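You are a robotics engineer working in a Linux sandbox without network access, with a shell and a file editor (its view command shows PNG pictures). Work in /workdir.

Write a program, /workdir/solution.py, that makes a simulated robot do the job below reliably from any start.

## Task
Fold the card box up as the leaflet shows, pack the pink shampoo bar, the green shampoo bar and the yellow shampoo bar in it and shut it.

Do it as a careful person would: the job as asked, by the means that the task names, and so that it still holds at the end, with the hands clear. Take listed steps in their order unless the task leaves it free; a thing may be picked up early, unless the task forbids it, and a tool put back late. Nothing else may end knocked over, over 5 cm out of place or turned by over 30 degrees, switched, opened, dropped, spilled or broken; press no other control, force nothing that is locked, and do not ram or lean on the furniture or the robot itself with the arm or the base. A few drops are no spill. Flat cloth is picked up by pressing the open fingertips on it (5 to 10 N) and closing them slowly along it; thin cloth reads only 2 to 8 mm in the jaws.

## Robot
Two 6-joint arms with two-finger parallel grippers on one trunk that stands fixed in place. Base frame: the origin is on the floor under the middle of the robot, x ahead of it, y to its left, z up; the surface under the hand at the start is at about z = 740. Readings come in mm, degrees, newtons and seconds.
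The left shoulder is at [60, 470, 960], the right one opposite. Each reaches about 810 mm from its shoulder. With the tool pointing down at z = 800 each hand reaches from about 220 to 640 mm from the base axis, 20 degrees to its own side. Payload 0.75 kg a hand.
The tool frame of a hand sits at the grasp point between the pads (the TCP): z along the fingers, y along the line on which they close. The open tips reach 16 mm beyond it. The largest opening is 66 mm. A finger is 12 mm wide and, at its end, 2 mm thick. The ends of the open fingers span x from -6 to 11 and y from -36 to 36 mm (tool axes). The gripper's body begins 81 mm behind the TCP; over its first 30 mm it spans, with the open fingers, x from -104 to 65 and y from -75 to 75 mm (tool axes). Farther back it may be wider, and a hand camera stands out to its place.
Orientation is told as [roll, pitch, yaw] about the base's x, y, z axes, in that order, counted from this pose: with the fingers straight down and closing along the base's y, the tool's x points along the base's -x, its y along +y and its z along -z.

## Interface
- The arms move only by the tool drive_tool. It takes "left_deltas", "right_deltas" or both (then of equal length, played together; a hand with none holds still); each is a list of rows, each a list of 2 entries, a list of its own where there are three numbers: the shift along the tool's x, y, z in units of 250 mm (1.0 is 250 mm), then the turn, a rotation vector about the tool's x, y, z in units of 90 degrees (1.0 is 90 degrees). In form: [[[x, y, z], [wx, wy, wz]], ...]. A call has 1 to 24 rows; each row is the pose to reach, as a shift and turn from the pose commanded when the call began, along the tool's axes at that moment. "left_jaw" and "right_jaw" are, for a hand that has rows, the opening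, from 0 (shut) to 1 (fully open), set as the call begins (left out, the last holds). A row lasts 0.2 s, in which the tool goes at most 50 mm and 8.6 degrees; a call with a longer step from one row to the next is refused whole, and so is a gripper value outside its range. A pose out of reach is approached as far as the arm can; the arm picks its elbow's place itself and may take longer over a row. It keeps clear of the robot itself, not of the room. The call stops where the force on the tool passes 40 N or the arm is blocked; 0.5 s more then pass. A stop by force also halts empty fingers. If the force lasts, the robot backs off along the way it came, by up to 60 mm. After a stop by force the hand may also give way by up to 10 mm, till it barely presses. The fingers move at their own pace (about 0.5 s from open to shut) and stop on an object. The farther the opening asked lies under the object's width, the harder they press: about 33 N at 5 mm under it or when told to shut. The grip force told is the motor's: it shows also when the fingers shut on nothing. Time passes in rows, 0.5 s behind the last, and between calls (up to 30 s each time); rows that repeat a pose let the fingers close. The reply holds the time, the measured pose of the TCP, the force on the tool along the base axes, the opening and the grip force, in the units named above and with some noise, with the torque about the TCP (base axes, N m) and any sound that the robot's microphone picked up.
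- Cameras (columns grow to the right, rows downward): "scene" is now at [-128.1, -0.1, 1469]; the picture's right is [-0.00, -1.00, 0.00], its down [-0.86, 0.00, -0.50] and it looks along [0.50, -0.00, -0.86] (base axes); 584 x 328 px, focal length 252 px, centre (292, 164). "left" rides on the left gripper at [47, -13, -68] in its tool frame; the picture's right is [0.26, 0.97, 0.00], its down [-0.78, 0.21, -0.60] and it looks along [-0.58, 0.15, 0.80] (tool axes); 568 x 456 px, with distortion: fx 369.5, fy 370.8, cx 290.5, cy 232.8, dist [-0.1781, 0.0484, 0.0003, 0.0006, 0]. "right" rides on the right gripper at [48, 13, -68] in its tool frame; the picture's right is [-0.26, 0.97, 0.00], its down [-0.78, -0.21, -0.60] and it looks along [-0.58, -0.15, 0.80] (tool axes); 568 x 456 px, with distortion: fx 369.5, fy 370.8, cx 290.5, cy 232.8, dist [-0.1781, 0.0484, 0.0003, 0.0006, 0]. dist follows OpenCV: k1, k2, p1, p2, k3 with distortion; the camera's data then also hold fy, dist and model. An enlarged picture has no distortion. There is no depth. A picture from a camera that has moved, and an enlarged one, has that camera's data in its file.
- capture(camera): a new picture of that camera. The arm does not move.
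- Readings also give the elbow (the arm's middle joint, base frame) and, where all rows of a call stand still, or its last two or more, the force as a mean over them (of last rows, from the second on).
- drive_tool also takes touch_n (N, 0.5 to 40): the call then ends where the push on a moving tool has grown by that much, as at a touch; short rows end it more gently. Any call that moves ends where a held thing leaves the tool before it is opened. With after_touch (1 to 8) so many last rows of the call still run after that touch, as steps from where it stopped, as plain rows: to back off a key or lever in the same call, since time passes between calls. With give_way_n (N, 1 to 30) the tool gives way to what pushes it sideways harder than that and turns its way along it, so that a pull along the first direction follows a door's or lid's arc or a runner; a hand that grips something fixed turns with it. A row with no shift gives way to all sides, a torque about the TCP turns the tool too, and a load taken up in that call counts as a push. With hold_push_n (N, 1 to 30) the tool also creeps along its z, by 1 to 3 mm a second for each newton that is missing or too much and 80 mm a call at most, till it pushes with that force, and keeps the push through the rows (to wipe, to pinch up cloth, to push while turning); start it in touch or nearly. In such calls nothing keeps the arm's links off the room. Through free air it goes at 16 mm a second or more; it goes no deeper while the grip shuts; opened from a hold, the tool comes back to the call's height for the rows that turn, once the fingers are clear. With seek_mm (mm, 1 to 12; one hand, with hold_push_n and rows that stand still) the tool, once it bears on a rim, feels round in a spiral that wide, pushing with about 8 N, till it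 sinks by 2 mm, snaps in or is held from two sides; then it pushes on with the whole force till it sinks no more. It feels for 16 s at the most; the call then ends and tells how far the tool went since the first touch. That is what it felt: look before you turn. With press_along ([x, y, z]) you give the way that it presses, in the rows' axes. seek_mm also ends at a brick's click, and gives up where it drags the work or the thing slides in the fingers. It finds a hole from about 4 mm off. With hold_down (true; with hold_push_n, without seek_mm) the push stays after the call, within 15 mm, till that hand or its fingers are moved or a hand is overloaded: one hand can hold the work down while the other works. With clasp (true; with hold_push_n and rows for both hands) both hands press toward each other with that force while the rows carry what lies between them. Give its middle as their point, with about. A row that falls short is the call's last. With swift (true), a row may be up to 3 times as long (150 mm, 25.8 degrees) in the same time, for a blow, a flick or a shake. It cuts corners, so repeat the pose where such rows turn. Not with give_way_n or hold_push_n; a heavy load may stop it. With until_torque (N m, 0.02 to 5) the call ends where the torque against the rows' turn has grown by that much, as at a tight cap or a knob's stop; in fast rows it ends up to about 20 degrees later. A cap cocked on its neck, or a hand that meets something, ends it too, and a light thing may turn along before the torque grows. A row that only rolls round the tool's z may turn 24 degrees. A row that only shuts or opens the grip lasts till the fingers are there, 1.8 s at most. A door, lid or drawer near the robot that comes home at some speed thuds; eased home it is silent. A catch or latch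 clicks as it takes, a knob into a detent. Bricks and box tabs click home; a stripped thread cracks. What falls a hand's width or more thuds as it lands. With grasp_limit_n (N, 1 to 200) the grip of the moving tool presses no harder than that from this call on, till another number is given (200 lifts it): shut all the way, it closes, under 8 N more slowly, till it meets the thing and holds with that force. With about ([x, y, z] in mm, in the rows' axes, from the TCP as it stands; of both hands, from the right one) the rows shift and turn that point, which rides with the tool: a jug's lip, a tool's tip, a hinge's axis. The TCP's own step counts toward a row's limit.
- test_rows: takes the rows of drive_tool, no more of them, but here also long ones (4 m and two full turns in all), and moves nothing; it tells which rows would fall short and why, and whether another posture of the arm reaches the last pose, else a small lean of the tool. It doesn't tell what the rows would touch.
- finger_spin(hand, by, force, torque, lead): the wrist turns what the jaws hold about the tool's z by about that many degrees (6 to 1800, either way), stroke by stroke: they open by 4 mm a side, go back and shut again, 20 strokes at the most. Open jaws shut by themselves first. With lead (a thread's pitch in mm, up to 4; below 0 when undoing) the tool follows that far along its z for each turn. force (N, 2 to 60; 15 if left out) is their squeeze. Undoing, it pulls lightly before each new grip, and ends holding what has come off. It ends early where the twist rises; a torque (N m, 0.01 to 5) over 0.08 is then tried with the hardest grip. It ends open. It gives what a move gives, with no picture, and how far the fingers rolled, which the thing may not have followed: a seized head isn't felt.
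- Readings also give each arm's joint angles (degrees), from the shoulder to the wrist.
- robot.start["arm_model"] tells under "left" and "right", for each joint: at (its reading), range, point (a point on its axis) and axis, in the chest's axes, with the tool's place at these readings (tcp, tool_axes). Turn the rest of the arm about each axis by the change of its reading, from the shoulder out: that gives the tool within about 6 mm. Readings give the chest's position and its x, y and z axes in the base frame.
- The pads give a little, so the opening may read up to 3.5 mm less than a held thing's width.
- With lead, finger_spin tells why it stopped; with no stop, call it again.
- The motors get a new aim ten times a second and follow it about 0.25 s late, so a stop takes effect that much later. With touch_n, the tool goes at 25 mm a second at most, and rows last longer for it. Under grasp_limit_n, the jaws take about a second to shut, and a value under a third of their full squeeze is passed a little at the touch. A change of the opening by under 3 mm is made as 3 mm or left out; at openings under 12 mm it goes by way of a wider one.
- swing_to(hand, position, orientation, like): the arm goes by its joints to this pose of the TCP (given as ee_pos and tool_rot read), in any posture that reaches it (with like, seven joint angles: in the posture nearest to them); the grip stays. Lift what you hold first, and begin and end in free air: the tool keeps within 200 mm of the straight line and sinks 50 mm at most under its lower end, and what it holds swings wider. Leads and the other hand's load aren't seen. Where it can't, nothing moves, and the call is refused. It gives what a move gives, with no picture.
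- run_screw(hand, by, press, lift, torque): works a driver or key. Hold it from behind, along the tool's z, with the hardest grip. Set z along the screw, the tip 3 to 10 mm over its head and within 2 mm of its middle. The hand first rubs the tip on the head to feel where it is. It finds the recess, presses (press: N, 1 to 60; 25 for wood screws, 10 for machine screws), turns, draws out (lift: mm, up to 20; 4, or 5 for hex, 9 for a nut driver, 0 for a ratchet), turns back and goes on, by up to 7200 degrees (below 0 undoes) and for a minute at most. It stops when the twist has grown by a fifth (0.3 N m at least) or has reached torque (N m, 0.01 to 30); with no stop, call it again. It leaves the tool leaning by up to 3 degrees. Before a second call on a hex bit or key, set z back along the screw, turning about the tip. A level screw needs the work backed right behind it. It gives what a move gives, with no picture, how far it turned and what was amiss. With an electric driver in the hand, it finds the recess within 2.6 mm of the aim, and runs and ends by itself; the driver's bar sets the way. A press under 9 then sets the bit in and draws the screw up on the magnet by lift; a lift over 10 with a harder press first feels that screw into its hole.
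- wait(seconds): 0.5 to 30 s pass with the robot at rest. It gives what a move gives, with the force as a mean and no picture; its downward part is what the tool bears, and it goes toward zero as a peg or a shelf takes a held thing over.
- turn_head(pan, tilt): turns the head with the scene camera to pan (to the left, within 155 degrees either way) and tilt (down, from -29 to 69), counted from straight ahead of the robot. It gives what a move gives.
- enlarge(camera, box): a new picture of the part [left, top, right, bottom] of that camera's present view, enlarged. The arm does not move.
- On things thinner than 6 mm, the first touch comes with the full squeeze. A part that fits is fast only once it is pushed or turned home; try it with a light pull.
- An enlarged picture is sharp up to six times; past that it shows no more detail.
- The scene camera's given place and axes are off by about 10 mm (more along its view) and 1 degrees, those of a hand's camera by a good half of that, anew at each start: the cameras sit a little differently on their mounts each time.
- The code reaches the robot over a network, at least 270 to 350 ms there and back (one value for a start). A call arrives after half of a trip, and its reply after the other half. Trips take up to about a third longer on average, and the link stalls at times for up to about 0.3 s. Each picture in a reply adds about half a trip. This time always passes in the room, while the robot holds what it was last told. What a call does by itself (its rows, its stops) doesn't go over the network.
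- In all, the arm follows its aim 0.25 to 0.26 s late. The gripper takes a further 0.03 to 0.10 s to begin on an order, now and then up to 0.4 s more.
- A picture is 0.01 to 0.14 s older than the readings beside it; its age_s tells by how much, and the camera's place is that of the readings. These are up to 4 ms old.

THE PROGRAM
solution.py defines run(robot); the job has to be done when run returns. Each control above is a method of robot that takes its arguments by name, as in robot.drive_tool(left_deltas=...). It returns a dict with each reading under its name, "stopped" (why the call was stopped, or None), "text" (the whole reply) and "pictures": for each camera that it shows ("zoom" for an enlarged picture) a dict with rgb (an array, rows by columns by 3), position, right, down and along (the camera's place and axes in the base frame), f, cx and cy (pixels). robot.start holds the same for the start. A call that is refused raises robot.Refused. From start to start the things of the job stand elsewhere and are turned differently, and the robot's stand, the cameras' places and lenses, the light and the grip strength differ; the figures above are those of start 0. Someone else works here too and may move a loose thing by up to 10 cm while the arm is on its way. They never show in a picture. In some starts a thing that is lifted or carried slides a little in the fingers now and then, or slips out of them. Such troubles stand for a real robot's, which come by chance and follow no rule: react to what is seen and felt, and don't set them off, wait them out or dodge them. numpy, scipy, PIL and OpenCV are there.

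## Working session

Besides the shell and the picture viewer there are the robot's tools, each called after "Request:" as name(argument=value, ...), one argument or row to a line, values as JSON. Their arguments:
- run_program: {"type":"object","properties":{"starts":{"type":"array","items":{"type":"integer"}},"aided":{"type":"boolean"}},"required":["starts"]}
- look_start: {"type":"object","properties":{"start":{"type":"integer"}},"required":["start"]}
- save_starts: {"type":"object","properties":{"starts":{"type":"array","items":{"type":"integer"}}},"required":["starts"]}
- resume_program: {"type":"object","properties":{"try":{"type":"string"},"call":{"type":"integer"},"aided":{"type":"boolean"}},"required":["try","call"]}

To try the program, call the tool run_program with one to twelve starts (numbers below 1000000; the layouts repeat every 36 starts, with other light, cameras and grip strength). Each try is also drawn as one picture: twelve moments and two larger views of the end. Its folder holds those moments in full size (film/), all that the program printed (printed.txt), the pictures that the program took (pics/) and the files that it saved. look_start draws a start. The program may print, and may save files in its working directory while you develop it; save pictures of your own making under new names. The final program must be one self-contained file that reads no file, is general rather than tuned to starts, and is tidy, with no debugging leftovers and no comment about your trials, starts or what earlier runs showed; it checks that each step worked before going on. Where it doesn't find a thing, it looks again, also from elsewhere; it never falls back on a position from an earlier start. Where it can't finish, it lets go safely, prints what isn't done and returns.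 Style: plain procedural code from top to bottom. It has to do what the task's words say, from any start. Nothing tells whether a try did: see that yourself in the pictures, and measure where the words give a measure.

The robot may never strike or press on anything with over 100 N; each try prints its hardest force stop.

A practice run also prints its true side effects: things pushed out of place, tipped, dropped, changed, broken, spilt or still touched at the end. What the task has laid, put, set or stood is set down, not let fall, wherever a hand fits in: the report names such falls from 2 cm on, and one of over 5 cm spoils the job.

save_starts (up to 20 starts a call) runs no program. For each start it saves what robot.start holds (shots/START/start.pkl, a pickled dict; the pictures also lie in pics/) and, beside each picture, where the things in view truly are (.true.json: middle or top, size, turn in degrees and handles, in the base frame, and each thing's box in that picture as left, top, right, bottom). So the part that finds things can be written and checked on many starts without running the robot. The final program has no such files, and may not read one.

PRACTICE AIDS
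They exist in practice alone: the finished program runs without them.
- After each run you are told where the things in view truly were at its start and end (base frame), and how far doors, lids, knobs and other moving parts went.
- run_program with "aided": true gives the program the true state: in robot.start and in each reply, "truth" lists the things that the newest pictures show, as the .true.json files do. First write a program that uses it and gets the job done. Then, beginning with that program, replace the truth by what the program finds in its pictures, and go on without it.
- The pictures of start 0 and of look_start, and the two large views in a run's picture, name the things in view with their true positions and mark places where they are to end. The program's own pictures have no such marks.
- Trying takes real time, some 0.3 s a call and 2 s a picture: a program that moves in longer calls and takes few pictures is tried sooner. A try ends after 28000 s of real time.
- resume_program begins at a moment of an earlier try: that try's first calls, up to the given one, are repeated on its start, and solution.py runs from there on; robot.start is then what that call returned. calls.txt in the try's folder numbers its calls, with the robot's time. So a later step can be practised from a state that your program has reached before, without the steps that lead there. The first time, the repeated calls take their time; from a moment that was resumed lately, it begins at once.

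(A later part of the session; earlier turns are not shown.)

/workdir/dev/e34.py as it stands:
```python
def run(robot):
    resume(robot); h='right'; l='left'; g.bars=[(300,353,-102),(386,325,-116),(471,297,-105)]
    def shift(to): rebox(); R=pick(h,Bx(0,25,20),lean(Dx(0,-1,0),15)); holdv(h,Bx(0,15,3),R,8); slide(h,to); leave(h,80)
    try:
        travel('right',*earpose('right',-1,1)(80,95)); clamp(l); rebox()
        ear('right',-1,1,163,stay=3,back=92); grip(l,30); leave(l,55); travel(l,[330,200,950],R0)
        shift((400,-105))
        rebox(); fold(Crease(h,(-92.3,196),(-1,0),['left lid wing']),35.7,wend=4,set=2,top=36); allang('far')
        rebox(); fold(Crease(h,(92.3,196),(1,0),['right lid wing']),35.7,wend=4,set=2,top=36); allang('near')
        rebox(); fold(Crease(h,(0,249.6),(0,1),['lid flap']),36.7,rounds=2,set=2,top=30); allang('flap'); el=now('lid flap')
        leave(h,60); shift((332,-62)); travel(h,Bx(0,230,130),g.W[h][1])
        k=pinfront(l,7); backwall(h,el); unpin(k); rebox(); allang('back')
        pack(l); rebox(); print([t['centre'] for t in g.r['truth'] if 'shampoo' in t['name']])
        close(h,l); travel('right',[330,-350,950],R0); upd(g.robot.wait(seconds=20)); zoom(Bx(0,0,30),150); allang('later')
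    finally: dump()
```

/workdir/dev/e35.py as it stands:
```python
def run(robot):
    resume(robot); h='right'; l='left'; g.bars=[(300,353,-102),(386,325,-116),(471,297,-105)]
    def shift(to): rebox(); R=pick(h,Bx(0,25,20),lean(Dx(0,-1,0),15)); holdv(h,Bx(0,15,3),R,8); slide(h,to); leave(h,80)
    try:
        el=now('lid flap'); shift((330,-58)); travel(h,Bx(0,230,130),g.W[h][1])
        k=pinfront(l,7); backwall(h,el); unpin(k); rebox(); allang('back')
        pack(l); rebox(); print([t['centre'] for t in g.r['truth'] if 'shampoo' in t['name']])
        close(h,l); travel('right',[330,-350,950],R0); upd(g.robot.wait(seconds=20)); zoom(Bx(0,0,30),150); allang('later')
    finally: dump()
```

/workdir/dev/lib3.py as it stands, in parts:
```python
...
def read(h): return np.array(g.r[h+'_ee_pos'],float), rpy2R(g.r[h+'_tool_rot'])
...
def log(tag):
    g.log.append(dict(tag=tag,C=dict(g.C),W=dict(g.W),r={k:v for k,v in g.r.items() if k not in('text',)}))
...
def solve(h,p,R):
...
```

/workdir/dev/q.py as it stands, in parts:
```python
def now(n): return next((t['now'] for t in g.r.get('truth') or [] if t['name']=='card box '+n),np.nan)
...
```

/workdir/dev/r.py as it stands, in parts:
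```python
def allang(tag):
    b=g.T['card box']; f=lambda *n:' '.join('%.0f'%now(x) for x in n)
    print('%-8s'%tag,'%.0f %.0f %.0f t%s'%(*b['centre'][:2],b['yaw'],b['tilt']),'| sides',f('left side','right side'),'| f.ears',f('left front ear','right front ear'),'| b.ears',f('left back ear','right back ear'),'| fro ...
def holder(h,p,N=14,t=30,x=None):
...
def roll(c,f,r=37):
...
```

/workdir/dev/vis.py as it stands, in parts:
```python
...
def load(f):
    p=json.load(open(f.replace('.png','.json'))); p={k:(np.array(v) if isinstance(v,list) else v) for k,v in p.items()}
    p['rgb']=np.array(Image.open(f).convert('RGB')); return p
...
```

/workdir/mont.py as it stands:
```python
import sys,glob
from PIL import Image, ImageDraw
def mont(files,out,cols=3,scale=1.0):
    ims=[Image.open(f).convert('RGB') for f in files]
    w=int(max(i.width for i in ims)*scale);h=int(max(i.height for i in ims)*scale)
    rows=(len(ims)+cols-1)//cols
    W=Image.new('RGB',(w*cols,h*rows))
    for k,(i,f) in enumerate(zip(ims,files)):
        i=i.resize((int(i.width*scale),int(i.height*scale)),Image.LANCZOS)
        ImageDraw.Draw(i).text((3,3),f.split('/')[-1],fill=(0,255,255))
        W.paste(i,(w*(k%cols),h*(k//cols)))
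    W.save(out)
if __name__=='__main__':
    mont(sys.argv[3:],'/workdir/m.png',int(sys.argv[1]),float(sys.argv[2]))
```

```bash
cd /workdir; for r in 053 058 059 065 074 078 079 080; do echo $r $(ls runs/${r}_start8/pics | grep png | tr '\n' ' '); done; cat runs/080_start8/pics/418_zoom.json; python3 - <<'E'
import pickle
s=pickle.load(open('shots/3/start.pkl','rb')); print({k:(v if k not in('pictures','text','arm_model','truth') else '..') for k,v in s.items()}); print({k:type(v) for k,v in s['pictures']['left'].items()})
E
```

```text
053 000_left.png 000_right.png 000_scene.png 006_scene.png 107_left.png
058 109_left.png 110_scene.png 248_zoom.png
059 156_scene.png
065 189_scene.png 215_zoom.png
074 413_scene.png
078 212_zoom.png 213_scene.png
079 341_scene.png 416_zoom.png
080 395_scene.png 418_zoom.png
{"position": [-129.0, -21.0, 1483.3], "right": [-0.2596, -0.9657, 0.0], "down": [-0.7906, 0.2126, -0.5743], "along": [0.5546, -0.1491, -0.8186], "f": 1635.8, "cx": 444.8, "cy": 104.4, "age_s": 0.046}{'stopped': None, 'text': '..', 't': 0.0, 'left_ee_pos': [364.0, 205.8, 1050.8], 'left_tool_rot': [0.8, 0.9, -0.1], 'left_contact_force': [0.0, -0.4, 0.5], 'left_wrist_torque': [0.02, 0.04, -0.03], 'left_width': 66.0, 'left_finger_force': 0.0, 'left_joint angles': [41.0, 9.3, 0.0, 80.0, 0.0, 92.0, 40.8], 'left_elbow': [141.0, 400.2, 1246.1], 'right_ee_pos': [338.2, -97.3, 971.8], 'right_tool_rot': [-1.0, 0.8, 0.3], 'right_contact_force': [-0.8, 0.4, -0.2], 'right_wrist_torque': [-0.01, -0.05, 0.01], 'right_width': 66.0, 'right_finger_force': 0.0, 'right_joint angles': [53.2, 23.1, 0.0, 74.8, 0.1, 83.4, 52.9], 'right_elbow': [162.9, -332.0, 1213.0], 'chest position': [0.0, 0.2, 960.0], 'chest axes': [[1.0, 0.0004, 0.0], [-0.0004, 1.0, 0.0], [0.0, 0.0, 1.0]], 'head pan, tilt':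 [-17.2, 50.8], 'pictures': '..', 'arm_model': '..'}
{'position': <class 'numpy.ndarray'>, 'right': <class 'numpy.ndarray'>, 'down': <class 'numpy.ndarray'>, 'along': <class 'numpy.ndarray'>, 'f': <class 'float'>, 'cx': <class 'float'>, 'cy': <class 'float'>, 'fy': <class 'float'>, 'dist': <class 'numpy.ndarray'>, 'model': <class 'str'>, 'age_s': <class 'float'>, 'rgb': <class 'numpy.ndarray'>}
```

```bash
cd /workdir; python3 mont.py 2 1.0 runs/053_start8/pics/107_left.png runs/058_start8/pics/248_zoom.png runs/078_start8/pics/212_zoom.png runs/080_start8/pics/418_zoom.png; python3 -c "
from PIL import Image; print(Image.open('m.png').size, Image.open('runs/080_start8/pics/418_zoom.png').size)"
```

```text
(1168, 912) (584, 328)
```

View /workdir/m.png

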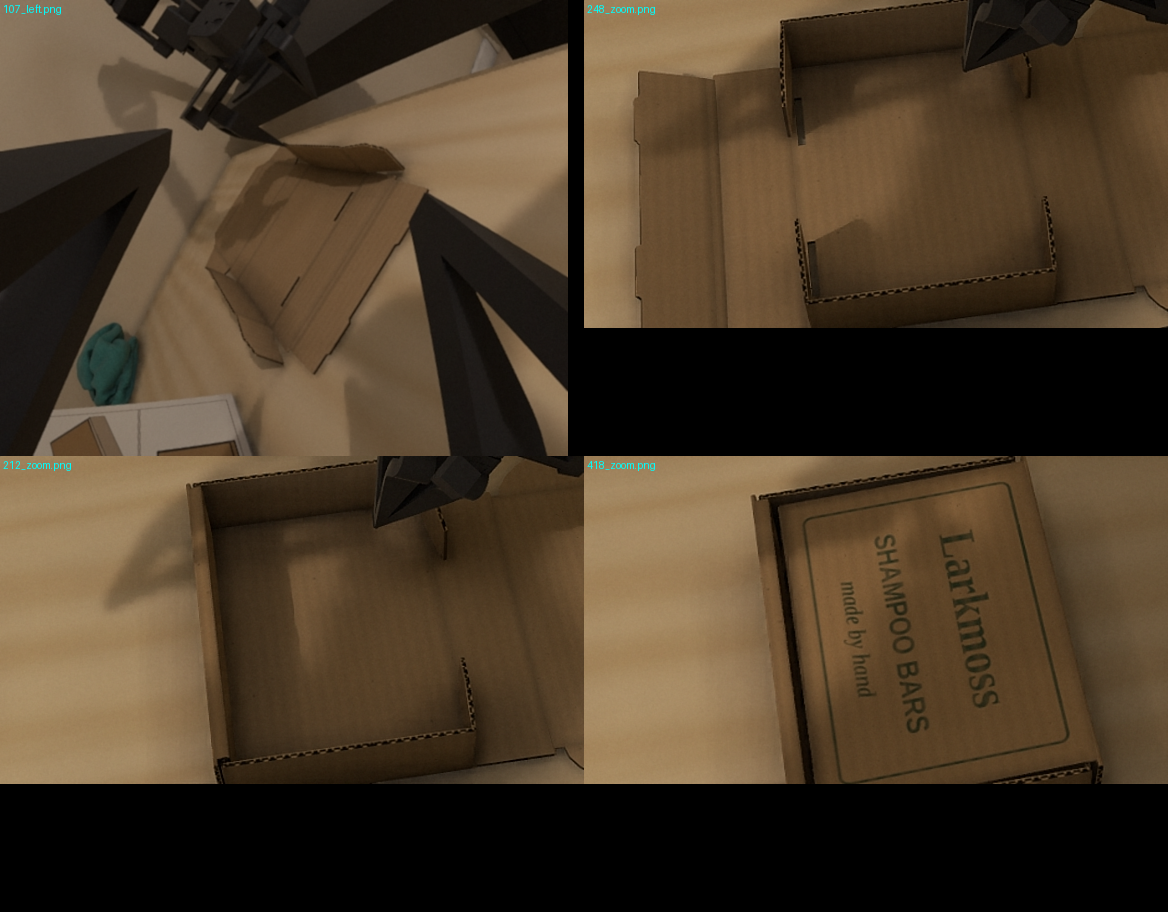

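```bash
mkdir -p /workdir/src && cd /workdir
cat > src/1_arm.py <<'E'
"""Fold the card box as its leaflet shows, pack the three shampoo bars in it and shut it.

Lengths are in mm, angles in degrees and forces in newtons.  A pose is (position, rotation matrix).
The box frame lies in the middle of the base on the table: u runs along the front wall, v toward
the lid and z up.
"""
import itertools
import warnings
from types import SimpleNamespace

import cv2
import numpy as np
from scipy.optimize import least_squares
from scipy.spatial.transform import Rotation


class Trouble(Exception):
    """A step did not go as planned."""


# ---------------------------------------------------------------- vectors and rotations

UP = np.array([0., 0., 1.])
DOWN = np.diag([-1., 1., -1.])
HALF_TURN = np.diag([-1., -1., 1.])
TABLE = 740.


def vec(*values):
    return np.array(values, float)


def unit(v):
    return np.asarray(v, float) / np.linalg.norm(v)


def sin(a):
    return np.sin(np.radians(a))


def cos(a):
    return np.cos(np.radians(a))


def heading(d):
    return np.degrees(np.arctan2(d[1], d[0]))


def wrap(a):
    return (a + 180) % 360 - 180


def rot(w):
    """Matrix of a rotation vector."""
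    return cv2.Rodrigues(np.radians(np.asarray(w, float)))[0]


def rotvec(R):
    return np.degrees(Rotation.from_matrix(R).as_rotvec())


def axes(z, y):
    """Tool axes with the fingers along z, closing as nearly along y as can be."""
    z = unit(z)
    y = unit(y - z * (y @ z))
    return np.column_stack([np.cross(y, z), y, z])


def between(a, b, step, turn):
    """Evenly spaced poses that lead from a to b."""
    w = rotvec(b[1] @ a[1].T)
    n = int(np.ceil(max(np.linalg.norm(b[0] - a[0]) / step, np.linalg.norm(w) / turn, 1e-6)))
    return [(a[0] + (b[0] - a[0]) * k / n, rot(w * k / n) @ a[1]) for k in range(1, n + 1)]


# ---------------------------------------------------------------- arm model

HANDS = ('left', 'right')
SIGN = {'left': 1, 'right': -1}
SHOULDER = {hand: vec(60, 470 * SIGN[hand], 960) for hand in HANDS}
JOINT_LOW = vec(-175, -104, 2, -175, -105, -175)
JOINT_HIGH = vec(175, 70, 178, 175, 126, 175)
FRICTION = vec(.22, .75, .55, .25, .22, .3)
STIFFNESS = vec(80, 200, 240, 55, 110, 20)
LAST_LINK = np.array([[0, 0, 1.], [0, 1, 0], [-1, 0, 0]])
TIP = 16.
OPEN = 66.


def forward(hand, q):
    """Pose of the TCP, and a point on each joint's axis with its direction."""
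    s = SIGN[hand]
    joint_axes = np.array([[0, 0, -s], [0, 1, 0], [0, 1, 0], [-s, 0, 0], [0, 1, 0], [-s, 0, 0]])
    links = [SHOULDER[hand], (0, 0, 0), (59.55, 0, 300), (0, 0, 0), (300, 0, 0), (0, 0, 0)]
    p, R, points, directions = np.zeros(3), np.eye(3), [], []
    for link, axis, angle in zip(links, joint_axes, q - vec(0, 0, 90, 0, 0, 0)):
        p = p + R @ link
        points.append(p)
        directions.append(R @ axis)
        R = R @ rot(axis * angle)
    return p + R[:, 0] * 199.7, R @ LAST_LINK, np.array(points), np.array(directions)


def inverse(hand, p, R):
    """Joint angles with the wrist bent down, or None where the arm is too short."""
    s = SIGN[hand]
    wrist = p - R[:, 2] * 199.7 - SHOULDER[hand]
    upper, d = np.hypot(59.55, 300), np.linalg.norm(wrist)
    if not 60 < d < upper + 299.5:
        return None
    swing, rise = heading(wrist), np.degrees(np.arcsin(wrist[2] / d))
    high = rise + np.degrees(np.arccos((upper ** 2 + d * d - 9e4) / (2 * upper * d)))
    low = rise - np.degrees(np.arccos((9e4 + d * d - upper ** 2) / (600 * d)))
    rest = (rot(UP * swing) @ rot((0, -low, 0))).T @ R @ LAST_LINK.T
    a, b, c = Rotation.from_matrix(rest).as_euler('XYX', degrees=True)
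    return vec(-s * swing, 78.773 - high, 11.227 + high - low, -s * a, b, -s * c)


def nearest_joints(hand, p, R, q):
    """Joint angles for a pose, found from a posture close to it."""
    for _ in range(25):
        at, facing, points, directions = forward(hand, q)
        error = np.r_[p - at, 200 * np.radians(rotvec(R @ facing.T))]
        if np.abs(error).max() < .02:
            break
        J = np.vstack([np.cross(directions, at - points).T, 200 * directions.T])
        q = q + np.degrees(np.linalg.solve(J.T @ J + 25 * np.eye(6), J.T @ error))
    return q


def leeway(hand, p, R):
    """Degrees left to the nearest joint limit; below zero where the pose is out of reach."""
    q = inverse(hand, p, R)
    return -99. if q is None else min((q - JOINT_LOW).min(), (JOINT_HIGH - q).min())


def lead(hand, q, way, push):
    """How far the soft joints' command must lead them: for weight, friction and a push of the tips."""
    p, R, points, directions = forward(hand, q)

    def torque(at, force):
        return np.cross(directions, (at - points) / 1000) @ force

    elbow, wrist, gripper = (torque(at, -9.81 * UP) for at in (points[2], points[4], p - R @ (15, 0, 110)))
    sag = (vec(0, .144, 0, 0, 0, 0) * elbow + vec(0, .072, .09, 0, 0, 0) * wrist
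           + vec(0, .104, .13, .585, .052, 0) * gripper)
    return FRICTION * way - sag + np.degrees(torque(p + TIP * R[:, 2], push) / STIFFNESS)


# ---------------------------------------------------------------- readings and motion

rig = SimpleNamespace(robot=None, reading={}, clicks=0, scene=None, scene_pose=None)
arms = {hand: SimpleNamespace(offset=np.zeros(6), mount=np.zeros(6), sent=None, aim=None, q=None,
                              way=np.zeros(6)) for hand in HANDS}
NO_PUSH = np.zeros(3)


def call(control, **arguments):
    """Use one of the robot's controls and keep what it reads."""
    try:
        reply = getattr(rig.robot, control)(**arguments)
    except rig.robot.Refused as refusal:
        raise Trouble(f'{control} was refused: {refusal}') from None
    rig.reading.update(reply)
    rig.clicks += sum(line.count('click') for line in reply['text'].splitlines() if 'heard' in line)
    return reply


def read_pose(hand):
    turned = Rotation.from_euler('xyz', rig.reading[hand + '_tool_rot'], degrees=True)
    return vec(*rig.reading[hand + '_ee_pos']), turned.as_matrix() @ DOWN


def read_joints(hand):
    return nearest_joints(hand, *read_pose(hand), np.delete(rig.reading[hand + '_joint angles'], 2))


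def pose(hand):
    """Where the TCP truly is, after calibration."""
    return forward(hand, read_joints(hand) + arms[hand].offset)[:2]


def width(hand):
    return rig.reading[hand + '_width']


def fingertip(hand, side=0):
    p, R = pose(hand)
    return p + R @ (0, side * width(hand) / 2, TIP)


def tips_at(point, R, side=0, opening=0):
    """The pose that puts one fingertip (side 1 or -1), or the middle between both, on a point."""
    return point - R @ (0, side * opening / 2, TIP), R


def restart(hand, sent):
    """Go on from where the hand is now."""
    arm = arms[hand]
    arm.sent, arm.aim, arm.q, arm.way = sent, pose(hand), read_joints(hand) + arm.offset, np.zeros(6)


def settle(hand):
    """Send a known pose, since rows count from the last one sent.  Only for a hand in free air."""
    p, R = read_pose(hand)
    p = p + 15 * UP
    angles = Rotation.from_matrix(R @ DOWN).as_euler('xyz', degrees=True)
    call('swing_to', hand=hand, position=p.tolist(), orientation=angles.tolist())
    restart(hand, (p, R))


def plan_rows(hand, path, push, step, turn, still):
    """The commands that lead the true TCP along a path, each with the state that it leaves."""
    arm = arms[hand]
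    sent, aim, q, way, rows = arm.sent, arm.aim, arm.q, arm.way, []
    for point in path:
        for aim in between(aim, point, step, turn):
            if leeway(hand, *aim) <= 0:
                raise Trouble(f'the {hand} hand does not reach {aim[0].round()}')
            goal = inverse(hand, *aim)
            if goal[4] < 12 or abs(goal[3] - q[3]) > 60:
                goal = nearest_joints(hand, *aim, q)
            way = way / 2 if still else np.clip(way + (goal - q) * 4, -1, 1)
            q = goal
            ahead = lead(hand, q, way, point[2] if len(point) > 2 else push)
            for sent in between(sent, forward(hand, q - arm.offset + ahead), 48, 8.4):
                rows.append((sent, aim, q, way))
    return rows


def drive(hand, path, jaw=None, push=NO_PUSH, hold=0, step=30, turn=6, still=False, **options):
    """Move through poses; a third entry of a pose, or push, is the force that the tips exert."""
    arm = arms[hand]
    rows = plan_rows(hand, path, push, step, turn, still)
    rows += rows[-1:] * hold
    if jaw is not None:
        options[hand + '_jaw'] = float(np.clip(jaw / OPEN, 0, 1))
    while rows:
        p, R = arm.sent
        options[hand + '_deltas'] = [[((sent[0] - p) @ R / 250).tolist(), (rotvec(R.T @ sent[1]) / 90).tolist()]
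                                     for sent, *_ in rows[:24]]
        reply = call('drive_tool', **options)
        stopped = reply['stopped'] or next((key for key in reply if 'out of reach' in key), None)
        if not stopped:
            arm.sent, arm.aim, arm.q, arm.way = rows[:24][-1]
            rows = rows[24:]
        elif 'left the tool' in stopped:
            # Sprung card that eases in the jaws ends a call as a lost load would; the path goes on.
            done = max(1, int(stopped.split('row ')[1].split()[0]) - 1)
            last, (p, R) = rows[done - 1], read_pose(hand)
            arm.sent = (p + 2 * UP, R)
            rows = [(sent, *last[1:]) for sent in between(arm.sent, last[0], 48, 8.4)] + rows[done:]
        else:
            restart(hand, read_pose(hand))
            raise Trouble(f'the {hand} hand was stopped: {stopped}')


def go(hand, goal, **options):
    drive(hand, [goal], **options)


def grip(hand, opening, rows=3, **options):
    go(hand, arms[hand].aim, jaw=opening, hold=rows - 1, **options)


def rise(hand, by):
    go(hand, (pose(hand)[0] + by * UP, arms[hand].aim[1]))


def press(hand, goal, force):
    """Land on something and build the push up gently."""
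    p, R = goal
    ramp = [(p, R, -UP * f) for f in np.linspace(0, force, 6)[1:]]
    drive(hand, [(p + 1.5 * UP, R)] + ramp, hold=1, still=True)


def travel(hand, goal, **options):
    """A long move by the joints that never sinks under its lower end."""
    if leeway(hand, *goal) <= 0:
        raise Trouble(f'the {hand} hand does not reach {goal[0].round()}')
    start, end = arms[hand].q, inverse(hand, *goal)
    poses = [forward(hand, q)[:2] for q in np.linspace(start, end, int(np.abs(end - start).max() / 3) + 2)]
    floor = min(poses[0][0][2], goal[0][2])
    poses = [(vec(p[0], p[1], max(p[2], floor)), R) for p, R in poses]
    path = poses[:1]
    for here, ahead in zip(poses[1:], poses[2:]):
        if len(between(path[-1], ahead, 38, 7.2)) > 1:
            path.append(here)
    drive(hand, path[1:] + poses[-1:], step=40, turn=7.5, **options)


def park(hand):
    """Wait high in front of the shoulder, clear of the other hand and of the head's view."""
    p, R = arms[hand].aim
    if p[2] < TABLE + 150:
        travel(hand, forward(hand, arms[hand].q - vec(0, 14, 0, 0, 0, 0))[:2])
    travel(hand, (SHOULDER[hand] + (250, 0, 70), DOWN), jaw=OPEN, grasp_limit_n=200)
E
cat > src/2_sight.py <<'E'


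# ---------------------------------------------------------------- the box as hinged panels

CARD = 3.


def mirrored(half):
    return half + [(-u, v) for u, v in reversed(half)]


def list_panels():
    """Each panel's parent, a point on its crease, its outward direction and its flat outline."""
    tabbed = [(91.5, -123.4), (91.5, -164.8), (70.5, -164.8), (69, -168.2), (37, -168.2), (35.5, -164.8)]
    panels = {
        'base': (None, (0, 0), (0, 0), mirrored([(96.5, 71.5), (96.5, -71.5)])),
        'front': ('base', (0, -71.5), (0, -1), mirrored([(96.5, -71.5), (96.5, -116.6)])),
        'top': ('front', (0, -116.6), (0, -1), mirrored([(94, -116.6), (94, -123.4)])),
        'inner': ('top', (0, -123.4), (0, -1), mirrored(tabbed)),
        'back': ('base', (0, 71.5), (0, 1), mirrored([(96.5, 116.6), (96.5, 71.5)])),
        'lid': ('back', (0, 116.6), (0, 1), mirrored([(92.3, 249.6), (92.3, 116.6)])),
        'flap': ('lid', (0, 249.6), (0, 1), mirrored([(75.4, 286.3), (86.5, 249.6)]))}
    wing = [(92.3, 124), (108, 133), (120, 147), (128, 164.6), (128, 228.5), (92.3, 242)]
    front_ear = [(99.3, -68.2), (99.3, -126), (129.3, -126), (139.8, -106.5), (139.8, -68.2)]
    back_ear = [(139.8, 68.2), (139.8, 100), (129.3, 120), (99.3, 120), (99.3, 68.2)]
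    side = [(96.5, -68.2), (141.5, -68.2), (141.5, 68.2), (96.5, 68.2)]
    for s in (1, -1):
        for name, parent, at, out, outline in (
                ('side', 'base', (96.5, 0), (s, 0), side),
                ('wing', 'lid', (92.3, 190), (s, 0), wing),
                ('front ear', ('side', s), (120, -68.2), (0, -1), front_ear),
                ('back ear', ('side', s), (120, 68.2), (0, 1), back_ear)):
            panels[name, s] = (parent, (s * at[0], at[1]), out, [(s * u, v) for u, v in outline[::s]])
    return {name: (parent, vec(*at, CARD / 2), vec(*out, 0), np.array(outline, float))
            for name, (parent, at, out, outline) in panels.items()}


PANELS = list_panels()
NAMES = list(PANELS)
CUT, CREASE, SLOT = range(3)


def list_marks():
    """Points along all cut edges, creases and slots: place, direction, kind and panel."""
    lines = [(vec(38 * s, -64), vec(68 * s, -64), SLOT, 0) for s in (1, -1)]
    for k, (name, (_, _, _, outline)) in enumerate(PANELS.items()):
        for a, b in zip(outline, np.roll(outline, -1, 0)):
            hinges = [other for other, (parent, at, out, _) in PANELS.items() if name in (other, parent)
                      and parent and max(abs((end - at[:2]) @ out[:2]) for end in (a, b)) < .1]
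            if hinges in ([], [name]) and np.linalg.norm(b - a) > 12:
                lines.append((a, b, CREASE if hinges else CUT, k))
    marks = []
    for a, b, kind, k in lines:
        length = np.linalg.norm(b - a)
        for x in np.linspace(4.5, length - 4.5, int(length / 6)):
            marks.append((*(a + unit(b - a) * x), CARD / 2, *unit(b - a), 0, kind, k))
    marks = np.array(marks)
    return SimpleNamespace(at=marks[:, :3], along=marks[:, 3:6], kind=marks[:, 6], panel=marks[:, 7].astype(int))


def draw_blank():
    """A map of the flat blank, one cell to the mm, that holds each panel's number."""
    cells = np.full((600, 600), -1, np.int32)
    for k, (_, _, _, outline) in enumerate(PANELS.values()):
        cv2.fillPoly(cells, [np.int32((outline + 300) * 16)], k, shift=4)
    return cells


MARKS = list_marks()
BLANK = draw_blank()
box = SimpleNamespace(p=np.zeros(3), yaw=0., angle=dict.fromkeys(NAMES, 0.))


def on_box(u, v, z):
    return box.p + rot(UP * box.yaw) @ (u, v, z)


def along_box(u, v, z=0):
    return rot(UP * box.yaw) @ (u, v, z)


def folded(angle):
    """The rotation and shift that take each panel from the flat blank to its place."""
    turns, shifts = [np.eye(3)], [np.zeros(3)]
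    for name, (parent, at, out, _) in list(PANELS.items())[1:]:
        k, R = NAMES.index(parent), rot(vec(out[1], -out[0], 0) * angle[name])
        turns.append(turns[k] @ R)
        shifts.append(shifts[k] + turns[k] @ (at - R @ at))
    return np.array(turns), np.array(shifts)


def placed(frames, panel, points):
    return np.einsum('nij,nj->ni', frames[0][panel], points) + frames[1][panel]


def borne_by(names):
    """Which marks lie on these panels or on panels that hang on them."""
    moved = set(names)
    for name, (parent, *_) in PANELS.items():
        if parent in moved:
            moved.add(name)
    return np.isin(MARKS.panel, [NAMES.index(name) for name in moved])


def crossings(frames, eye, points, panel):
    """Whether another panel lies before each point as seen from the eye, and whether one lies behind."""
    before, behind = np.zeros(len(points), bool), np.zeros(len(points), bool)
    for k, (R, shift) in enumerate(zip(*frames)):
        start, ray = (eye - shift) @ R, (points - eye) @ R
        for face in (0, CARD):
            s = (face - start[2]) / np.where(np.abs(ray[:, 2]) < 1e-6, 1e-6, ray[:, 2])
            cell = np.clip(start[:2] + s[:, None] * ray[:, :2] + 300.5, 0, 599).astype(int)
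            hit = (BLANK[cell[:, 1], cell[:, 0]] == k) & (panel != k) & (s > 0)
            before |= hit & (s < 1)
            behind |= hit & (s >= 1)
    return before, behind


# ---------------------------------------------------------------- finding the box in a picture

def camera_of(picture):
    """The pose of the camera as it is told."""
    u, _, v = np.linalg.svd(np.column_stack([picture[key] for key in ('right', 'down', 'along')]))
    return vec(*picture['position']), u @ v


def project(picture, camera, points):
    d = (points - camera[0]) @ camera[1]
    depth = np.maximum(d[..., 2], 1)
    x, y = d[..., 0] / depth, d[..., 1] / depth
    r2 = x * x + y * y
    k1, k2, p1, p2, k3 = picture.get('dist', np.zeros(5))
    scale = 1 + r2 * (k1 + r2 * (k2 + r2 * k3))
    x, y = x * scale + 2 * p1 * x * y + p2 * (r2 + 2 * x * x), y * scale + p1 * (r2 + 2 * y * y) + 2 * p2 * x * y
    pixels = np.stack([picture['f'] * x + picture['cx'], picture.get('fy', picture['f']) * y + picture['cy']], -1)
    return np.where((r2 < 2.5)[..., None], pixels, -1e4)


def sample(image, pixels):
    flat = np.float32(pixels).reshape(len(pixels), -1, 2)
    values = cv2.remap(image, flat[..., 0], flat[..., 1], cv2.INTER_LINEAR, borderValue=(0, 0, 0, 0))
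    return values.reshape(*pixels.shape[:-1], -1)


def prepare(picture):
    """Add layers to a picture: lightness, brownness, and where the black robot does not hide things."""
    colour = np.log(cv2.GaussianBlur(np.float32(picture['rgb']), (0, 0), .7) + 4)
    light, warm = colour.mean(2), colour[..., 0] - colour[..., 2]
    bright = np.percentile(light, 80)
    grey = cv2.GaussianBlur(warm, (0, 0), 2) < .62 * np.median(warm[light > bright - .3])
    black = np.uint8((light < bright - .75) & grey | (light < bright - 1.45))
    black = cv2.dilate(cv2.morphologyEx(black, cv2.MORPH_OPEN, np.ones((9, 9))), np.ones((7, 7)))
    return {**picture, 'layers': np.dstack([light, warm - .3 * light, np.float32(1 - black)])}


def in_box_frame(camera, p, yaw):
    R = rot(UP * yaw)
    return (camera[0] - p) @ R, R.T @ camera[1]


def visible_marks(picture, eye, angle, chosen):
    """How the chosen marks should look from a camera in the box frame; hidden ones are left out."""
    frames = folded(angle)
    index = np.flatnonzero(chosen)
    panel, kind = MARKS.panel[index], MARKS.kind[index]
    point = placed(frames, panel, MARKS.at[index])
    along, face = np.einsum('nij,nj->ni', frames[0][panel], MARKS.along[index]), frames[0][panel, :, 2]
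    out, view = np.cross(along, face), eye[0] - point
    edge_shows = (kind == CUT) & ((out * view).sum(1) > 0)
    face_side = np.sign((face * view).sum(1))
    lift = np.where(edge_shows | (kind == SLOT), 0, face_side * CARD / 2)
    point = point + face * lift[:, None]
    pixel = project(picture, eye, point)
    step, step_out, step_face = (project(picture, eye, point + d) - pixel for d in (along, out, face))
    normal = step[:, ::-1] * (1, -1) / (np.linalg.norm(step, axis=1, keepdims=True) + 1e-9)
    normal *= np.where((step_out * normal).sum(1) < 0, -1, 1)[:, None]
    scale = (step_out * normal).sum(1)
    band = np.where(kind == CUT, edge_shows * CARD * np.abs((step_face * normal).sum(1)), 3 * scale)
    hidden, _ = crossings(frames, eye[0], point + out * (kind == CUT)[:, None] + face * (kind != CUT)[:, None], panel)
    backed = np.logical_or(*crossings(frames, eye[0], point + 4 * out, panel))
    flat = np.abs([angle[NAMES[k]] for k in panel]) < 12
    keep = (~hidden & (pixel > 4).all(1) & (pixel < vec(*picture['rgb'].shape[1::-1]) - 5).all(1)
            & (np.linalg.norm(step, axis=1) > .25) & ((band > 1) | (scale > .3))
            & np.where(kind == CUT, (band > 1) | ~backed, flat & (face_side > 0)))
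    fields = dict(index=index, panel=panel, kind=kind, point=point, pixel=pixel, step=step, normal=normal, band=band,
                  open=(kind == CUT) & ~backed & (scale > .3), flat_point=MARKS.at[index] + lift[:, None] * UP)
    return SimpleNamespace(**{name: values[keep] for name, values in fields.items()})


def evidence(picture, marks, reach):
    """How much each mark looks as it should, at each pixel up to reach across it; nan where hidden."""
    across = marks.band[:, None] * vec(-.5, -.2, .2, .5) + vec(-1.5, 0, 0, 1.5)
    across = np.arange(-reach, reach + 1)[None, :, None] + across[:, None, :]
    pixels = (marks.pixel[:, None, None, None] + across[..., None, None] * marks.normal[:, None, None, None]
              + np.linspace(-3, 3, 5)[:, None] * marks.step[:, None, None, None])
    light, brown, clear = np.moveaxis(sample(picture['layers'], pixels).mean(3), -1, 0)
    dark_line = np.minimum(light[..., 0], light[..., 3]) - light[..., 1:3].mean(-1)
    line_weight = np.where(marks.kind == CUT, np.clip(marks.band - .5, 0, 1) / .2, 1 / .06)
    colour_step = (brown[..., 0] - brown[..., 3]) / .12
    value = dark_line * line_weight[:, None] + np.minimum(colour_step, 2) * marks.open[:, None]
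    return np.where(clear.min(-1) > .99, value, np.nan)


def search(picture, camera, reach, yaws, skip=(), cell=2.):
    """The best place of the box near its last one, by sliding its marks over a view from above."""
    n, r = int((340 + reach) / cell), int(reach / cell)
    y, x = np.mgrid[-n:n + 1, -n:n + 1] * cell
    pixels = project(picture, camera, box.p + np.dstack([x, y, np.full_like(x, CARD / 2)]))
    light, brown, clear = cv2.split(picture['layers'])
    lines = cv2.morphologyEx(light, cv2.MORPH_BLACKHAT, np.ones((9, 9)))
    lines, brown, clear = cv2.split(sample(cv2.GaussianBlur(np.dstack([lines, brown, clear]), (0, 0), 1.2), pixels))
    clear = cv2.erode(np.float32(clear > .99), np.ones((5, 5)))
    slope = np.dstack(np.gradient(cv2.GaussianBlur(brown, (0, 0), 1))[::-1])
    slope = cv2.GaussianBlur(slope * (clear / (np.linalg.norm(slope, axis=2) + .015))[..., None], (0, 0), 1)
    lines = clear * lines / (lines + .15)
    lines = 2 * (cv2.GaussianBlur(lines, (0, 0), 1) - cv2.GaussianBlur(lines, (0, 0), 5))
    wide = dict(f=1e3, cx=2e3, cy=2e3, rgb=np.empty((4000, 4000, 0)))
    best = (-np.inf,)
    for yaw in yaws:
        eye, R = in_box_frame(camera, box.p, yaw), rot(UP * yaw)
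        marks = visible_marks(wide, eye, box.angle, (MARKS.kind == CUT) & ~borne_by(skip))
        rays = [np.c_[(marks.pixel + d - 2e3) / 1e3, np.ones(len(marks.pixel))] @ (R @ eye[1]).T
                for d in (0, marks.step, marks.normal)]
        at, ahead, beside = ((R @ eye[0] + ray * (CARD / 2 - eye[0][2]) / np.minimum(ray[:, 2:], -.01))[:, :2]
                             for ray in rays)
        score = np.zeros((2 * r + 1, 2 * r + 1), np.float32)
        for (i, j), step, out, band, is_open in zip(np.int32(at / cell + n + .5), ahead - at, beside - at,
                                                    marks.band, marks.open):
            if r <= min(i, j) and max(i, j) <= 2 * n - r:
                window = np.s_[j - r:j + r + 1, i - r:i + r + 1]
                normal = unit((step[1], -step[0]))
                if is_open:
                    score -= slope[window] @ np.float32(normal * np.sign(normal @ out))
                if band > 1:
                    score += lines[window]
        j, i = np.unravel_index(score.argmax(), score.shape)
        if score[j, i] > best[0]:
            best = (score[j, i], box.p + vec(i - r, j - r, 0) * cell, yaw)
    return best[1:]


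def best_shape(picture, eye, shapes):
    """Of several sets of angles, the one whose edges the picture bears out best."""
    chosen = borne_by(shapes[0]) & (MARKS.kind == CUT)

    def support(shape):
        marks = visible_marks(picture, eye, {**box.angle, **shape}, chosen)
        if len(marks.index) == 0:
            return 0
        return np.nansum(np.clip(evidence(picture, marks, 1).max(1), 0, 1.5) - .4)

    return max(shapes, key=support)


def refine(picture, camera, p, yaw, angle, spread):
    """Fit the model to the picture's edges.  spread tells how far the box (x, y, yaw), the camera
    (shift, turn) and each crease may be from the values given."""
    free = np.flatnonzero(spread)
    x = np.zeros(len(spread))

    def state(x):
        moved = (camera[0] + x[3:6], rot(x[6:9]) @ camera[1])
        bent = {name: angle[name] + d for name, d in zip(NAMES, x[9:])}
        return in_box_frame(moved, p + vec(x[0], x[1], 0), yaw + x[2]), bent

    def across(x, marks):
        eye, bent = state(x)
        return (project(picture, eye, placed(folded(bent), marks.panel, marks.flat_point)) * marks.normal).sum(1)

    for reach in (8, 5, 3, 3):
        marks = visible_marks(picture, *state(x), MARKS.kind >= 0)
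        if len(marks.index) < 15:
            return None
        value = evidence(picture, marks, reach)
        shown = ~np.isnan(value[:, reach - 1:reach + 2]).any(1)
        value = np.pad(value, ((0, 0), (1, 1)), constant_values=np.nan)
        peak = np.nan_to_num(value[:, 1:-1], nan=-9).argmax(1) + 1
        low, top, high = (value[np.arange(len(peak)), peak + d] for d in (-1, 0, 1))
        found = (top > .35) & (low + high < 2 * top)
        shift = np.where(found, peak - 1 - reach + (low - high) / (2 * (low + high) - 4 * top - 1e-9), 0)
        error = -shift
        here = across(x, marks)
        J = np.array([across(x + .05 * np.eye(len(x))[k], marks) - here for k in free]).T / .05
        for _ in range(6):
            weight = found * np.where(marks.kind == CUT, 1, .5) / (1 + (error * 4 / reach) ** 2)
            information = J.T @ (J * weight[:, None]) + np.diag(spread[free] ** -2.)
            change = -np.linalg.solve(information, J.T @ (weight * error) + x[free] / spread[free] ** 2)
            x[free] += change
            error = error + J @ change
    doubt = np.zeros(len(x))
    doubt[free] = np.sqrt(np.diag(np.linalg.inv(information)))
    cut = shown & (marks.kind == CUT)
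    matched = cut & found & (np.abs(error) < 1.2)
    return SimpleNamespace(p=p + vec(x[0], x[1], 0), yaw=yaw + x[2], angle=state(x)[1], eye=state(x)[0],
                           doubt=doubt, information=information, marks=marks, error=error,
                           shown=marks.index[cut], matched=marks.index[matched],
                           quality=matched.sum() / (cut.sum() + 8))
E
cat > vt.py <<'E'
"dev helpers: load the source parts into one namespace, load pictures, draw fits"
import json,pickle,glob,sys,time,os,re
import numpy as np
from PIL import Image
_src=''.join(open(f).read() for f in sorted(glob.glob('/workdir/src/[0-9]_*.py')))
exec(compile(_src,'src','exec'),globals())
warnings.simplefilter('ignore'); np.set_printoptions(precision=1,suppress=True,linewidth=200)
def load(f):
    p=json.load(open(f.replace('.png','.json'))); p={k:(np.array(v) if isinstance(v,list) else v) for k,v in p.items()}
    p['rgb']=np.array(Image.open(f).convert('RGB')); return p
def draw(p,fit=None,eye=None,angle=None,k=1):
    im=cv2.resize(p['rgb'],None,fx=k,fy=k,interpolation=cv2.INTER_CUBIC); im=np.uint8(np.clip(im*(190/np.percentile(im,97)),0,255))
    m=fit.marks if fit else visible_marks(p,eye,angle,MARKS.kind>=0)
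    for i,q in enumerate(m.pixel):
        c=(0,0,255) if not fit else (0,255,0) if m.index[i] in fit.matched else (255,0,0) if m.index[i] in fit.shown else (0,120,255)
        cv2.circle(im,(int((q[0]+.5)*k*16-8),int((q[1]+.5)*k*16-8)),16,c,-1,cv2.LINE_AA,4)
    return im
def sheet(ims,cols=3,out='/workdir/m.png',labels=None):
    h=max(i.shape[0] for i in ims); w=max(i.shape[1] for i in ims); W=np.zeros((h*((len(ims)+cols-1)//cols),w*cols,3),np.uint8)
    for k,i in enumerate(ims):
        i=np.ascontiguousarray(i)
        if labels: cv2.putText(i,str(labels[k]),(4,14),0,.5,(0,255,255),1,cv2.LINE_AA)
        W[h*(k//cols):h*(k//cols)+i.shape[0],w*(k%cols):w*(k%cols)+i.shape[1]]=i
    Image.fromarray(W).save(out)
TN={'front':'front wall','top':'wall top','inner':'inner wall','back':'back wall','lid':'lid','flap':'lid flap'}
for s,n in ((1,'right'),(-1,'left')):
    TN.update({('side',s):n+' side',('wing',s):n+' lid wing',('front ear',s):n+' front ear',('back ear',s):n+' back ear'})
E
cat > t4.py <<'E'
from vt import *
ims=[]
for s in range(36):
    p=prepare(load(f'shots/{s}/pics/000_scene.png')); T={t['name']:t for t in json.load(open(f'shots/{s}/pics/000_scene.true.json'))['things']}
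    b=T['card box']; t0=time.time()
    box.p=vec(370,-130,740); cam=camera_of(p)
    P,yaw=search(p,cam,240,np.arange(0,360,3.),cell=4.)
    print(s,(P-b['centre'])[:2],wrap(yaw-b['yaw']),'%.1fs'%(time.time()-t0),end=' | ' if s%3<2 else '\n')
    if s<6: ims.append(draw(p,eye=in_box_frame(cam,P,yaw),angle=box.angle))
sheet(ims,2)
E
python3 t4.py
```

```text
0 [13. 18.] 163.0 0.9s | 1 [173. 260.] 150.0 0.9s | 2 [182.  57.] -134.0 0.9s
3 [46. 32.] 170.0 0.9s | 4 [61. 98.] 143.0 0.9s | 5 [221. 212.] 105.0 0.9s
6 [177.  92.] 19.0 0.9s | 7 [ 231. -100.] 125.0 0.9s | 8 [14. 69.] -178.0 0.9s
9 [212. 255.] 178.0 0.9s | 10 [225.  20.] 123.0 0.9s | 11 [115.  18.] -109.0 0.9s
12 [109. 156.] 24.0 0.9s | 13 [173. 159.] -27.0 0.9s | 14 [196.  53.] -176.0 0.9s
15 [-26.  48.] 6.0 0.8s | 16 [ 19. 147.] 12.0 0.9s | 17 [287. 179.] 98.0 0.9s
18 [ 213. -100.] 122.0 0.9s | 19 [  7. -39.] 2.0 0.9s | 20 [106. -49.] -72.0 0.9s
21 [59. 95.] 6.0 0.9s | 22 [123.  96.] 36.0 0.9s | 23 [123.  98.] 19.0 0.9s
24 [94. 24.] 95.0 0.9s | 25 [172.  59.] 178.0 0.9s | 26 [212. 115.] -88.0 0.9s
27 [112.  28.] -98.0 0.9s | 28 [-32.  99.] 5.0 0.9s | 29 [  7. -18.] 169.0 0.9s
30 [274.  -3.] -22.0 0.9s | 31 [268.  44.] -77.0 0.9s | 32 [277. 318.] 19.0 0.9s
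33 [-10. -21.] -179.0 0.9s | 34 [ 36. -62.] 3.0 0.9s | 35 [66. 70.] 134.0 0.9s
```

View /workdir/m.png

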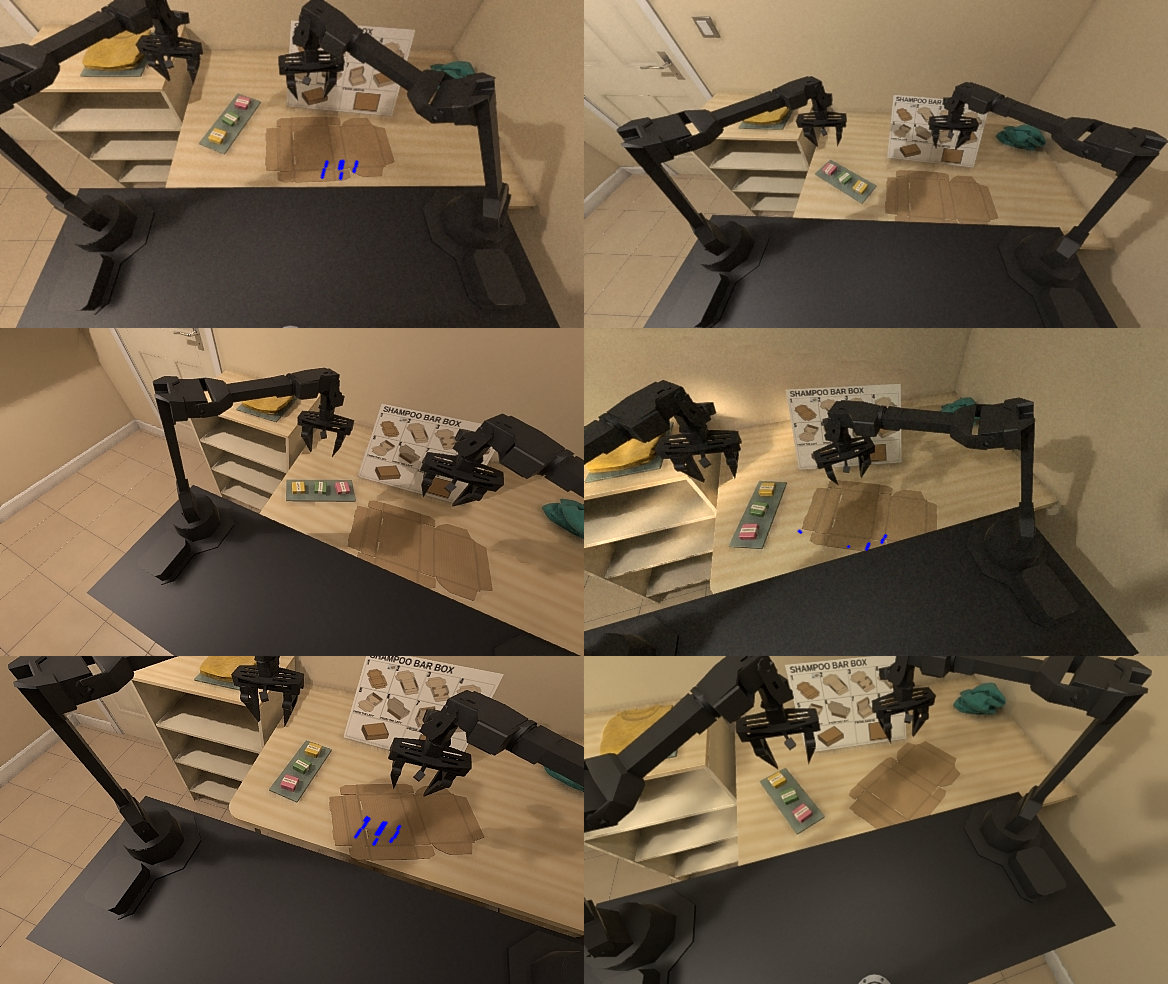

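```bash
cd /workdir && python3 - <<'E'
s=open('src/2_sight.py').read()
s=s.replace("return half + [(-u, v) for u, v in reversed(half)]","return [(-u, v) for u, v in half] + half[::-1]")
open('src/2_sight.py','w').write(s)
E
cat > t4.py <<'E'
from vt import *
ims=[]
for s in range(36):
    p=load(f'shots/{s}/pics/000_scene.png'); T={t['name']:t for t in json.load(open(f'shots/{s}/pics/000_scene.true.json'))['things']}
    c=project(p,camera_of(p),vec(370,-150,740)); x0,y0=int(max(0,c[0]-130)),int(max(0,c[1]-75))
    p['rgb']=cv2.resize(p['rgb'][y0:y0+150,x0:x0+260],None,fx=2,fy=2,interpolation=cv2.INTER_CUBIC); p['f']*=2; p['cx']=(p['cx']-x0)*2; p['cy']=(p['cy']-y0)*2; p=prepare(p)
    b=T['card box']; t0=time.time()
    box.p=vec(370,-130,740); cam=camera_of(p)
    P,yaw=search(p,cam,240,np.arange(0,360,3.),cell=4.)
    print(s,(P-b['centre'])[:2],wrap(yaw-b['yaw']),end=' | ' if s%6<5 else '\n')
    if abs(wrap(yaw-b['yaw']))>8: ims.append(draw(p,eye=in_box_frame(cam,P,yaw),angle=box.angle))
if ims: sheet(ims[:6],2)
E
python3 t4.py; ls runs/013_start0/ runs/013_start0/pics | head -20
```

```text
0 [-7. 22.] -2.0 | 1 [ 5. -8.] 0.0 | 2 [14. -7.] 1.0 | 3 [18.  4.] 2.0 | 4 [ 13. -10.] -1.0 | 5 [5. 0.] 0.0
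6 [-11.  -4.] 1.0 | 7 [23. 12.] -1.0 | 8 [  2. -31.] -1.0 | 9 [-4.  7.] -2.0 | 10 [-7. -8.] 0.0 | 11 [-17.   2.] 2.0
12 [ -7. -12.] -3.0 | 13 [-3. -1.] 0.0 | 14 [-8.  9.] 1.0 | 15 [14. -8.] 0.0 | 16 [7. 7.] 0.0 | 17 [-9. -9.] -1.0
18 [ -7. -16.] 2.0 | 19 [ 3. 13.] 2.0 | 20 [-6. 11.] 0.0 | 21 [19. -5.] 0.0 | 22 [3. 0.] 0.0 | 23 [23. -6.] 1.0
24 [ -2. -12.] -1.0 | 25 [4. 7.] 1.0 | 26 [ 0. 19.] -1.0 | 27 [-4. -4.] 1.0 | 28 [-16.   7.] -1.0 | 29 [-1. -6.] 1.0
30 [22.  9.] -1.0 | 31 [16. -4.] -2.0 | 32 [-15. -42.] 1.0 | 33 [-14. -29.] 4.0 | 34 [ 16. -22.] 0.0 | 35 [38. 22.] 2.0
runs/013_start0/:
calls.txt
film
film.png
log.pkl
pics
printed.txt
solution.py

runs/013_start0/pics:
000_left.json
000_left.png
000_right.json
000_right.png
000_scene.json
000_scene.png
005_scene.json
005_scene.png
006_zoom.json
006_zoom.png
```

```bash
cd /workdir && cat > t5.py <<'E'
from vt import *
p=load('shots/1/pics/000_scene.png'); c=camera_of(p)
def hit(px,z):
    d=c[1]@vec((px[0]-p['cx'])/p['f'],(px[1]-p['cy'])/p['f'],1); return c[0]+d*(z-c[0][2])/d[2]
print(hit((894-584,96),1005),hit((890-584,164),740),hit((977-584,166),740))
for s in range(36):
    T={};bars={}
    for k in ['scene','left','right']:
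        for t in json.load(open(f'shots/{s}/pics/000_{k}.true.json'))['things']:
            if t['name']=='shampoo bar': bars[tuple(t['centre'])]=t['yaw']
            else: T[t['name']]=t
    b=T['card box']; O=np.vstack([o for *_,o in PANELS.values()])@rot(UP*b['yaw'])[:2,:2].T+b['centre'][:2]
    B=np.array(list(bars))[:,:2]; B=B[np.argsort(B[:,1])]; d=unit(B[-1]-B[0]); m=B.mean(0); n=vec(d[1],-d[0])
    print(s,'x %d..%d'%(O[:,0].min(),O[:,0].max()),'y %d..%d'%(O[:,1].min(),O[:,1].max()),'bar',B[0].astype(int),'corners',*[(m-140*d+k*55*n).astype(int) for k in (1,-1)],end=' | ' if s%2==0 else '\n')
E
python3 t5.py
```

```text
[ 699.1  -51.3 1005. ] [524.4 -45.2 740. ] [ 525.4 -469.2  740. ]
0 x 237..524 y -372..86 bar [580 182] corners [648 210] [602 110] | 1 x 192..482 y -471..-10 bar [363  98] corners [383  26] [290  85]
2 x 203..499 y -434..30 bar [470 111] corners [541  90] [442  42] | 3 x 156..544 y -400..78 bar [558 176] corners [624 209] [584 106]
4 x 239..613 y -377..103 bar [607 220] corners [664 267] [648 158] | 5 x 167..576 y -539..-69 bar [344  89] corners [317  19] [277 121]
6 x 71..482 y -345..121 bar [527 263] corners [588 304] [562 197] | 7 x 140..506 y -500..-19 bar [560  63] corners [614  12] [504  13]
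8 x 241..553 y -285..185 bar [471 297] corners [535 333] [501 229] | 9 x 171..464 y -463..0 bar [404 105] corners [448  45] [340  65]
10 x 178..509 y -437..38 bar [522 176] corners [593 155] [495 106] | 11 x 244..606 y -335..145 bar [366 210] corners [344 139] [297 239]
12 x 189..570 y -369..110 bar [347 200] corners [307 137] [288 245] | 13 x 127..527 y -426..47 bar [413 175] corners [389 104] [344 204]
14 x 201..538 y -478..-1 bar [418 128] corners [391  58] [351 161] | 15 x 277..677 y -371..102 bar [377 173] corners [331 114] [323 224]
16 x 226..557 y -428..47 bar [439 118] corners [497  72] [388  63] | 17 x 157..479 y -259..214 bar [437 236] corners [413 165] [368 265]
18 x 177..518 y -410..68 bar [574 184] corners [645 204] [587 110] | 19 x 275..562 y -587..-128 bar [418 -16] corners [483 -50] [376 -77]
20 x 152..575 y -306..148 bar [517 384] corners [573 433] [560 323] | 21 x 149..539 y -366..111 bar [421 220] corners [399 148] [351 247]
22 x 130..420 y -411..49 bar [440 111] corners [503  72] [396  50] | 23 x 134..508 y -493..-12 bar [324 155] corners [280  94] [268 204]
24 x 201..486 y -485..-28 bar [353 190] corners [328 119] [285 220] | 25 x 103..453 y -304..174 bar [611 228] corners [674 266] [642 160]
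26 x 206..572 y -363..117 bar [515 274] corners [567 326] [562 216] | 27 x 244..556 y -320..150 bar [336 258] corners [389 205] [279 210]
28 x 295..580 y -408..48 bar [529 119] corners [572  58] [464  82] | 29 x 225..566 y -516..-37 bar [355  88] corners [363  14] [280  86]
30 x 56..470 y -384..80 bar [437 122] corners [419  50] [367 146] | 31 x 170..457 y -422..36 bar [480  88] corners [440  25] [421 133]
32 x 158..443 y -515..-58 bar [471  89] corners [538  57] [433  25] | 33 x 219..593 y -466..14 bar [459 127] corners [414  66] [403 176]
34 x 237..607 y -402..78 bar [358 161] corners [331  91] [290 193] | 35 x 117..483 y -350..130 bar [324 204] corners [346 133] [251 188]
```

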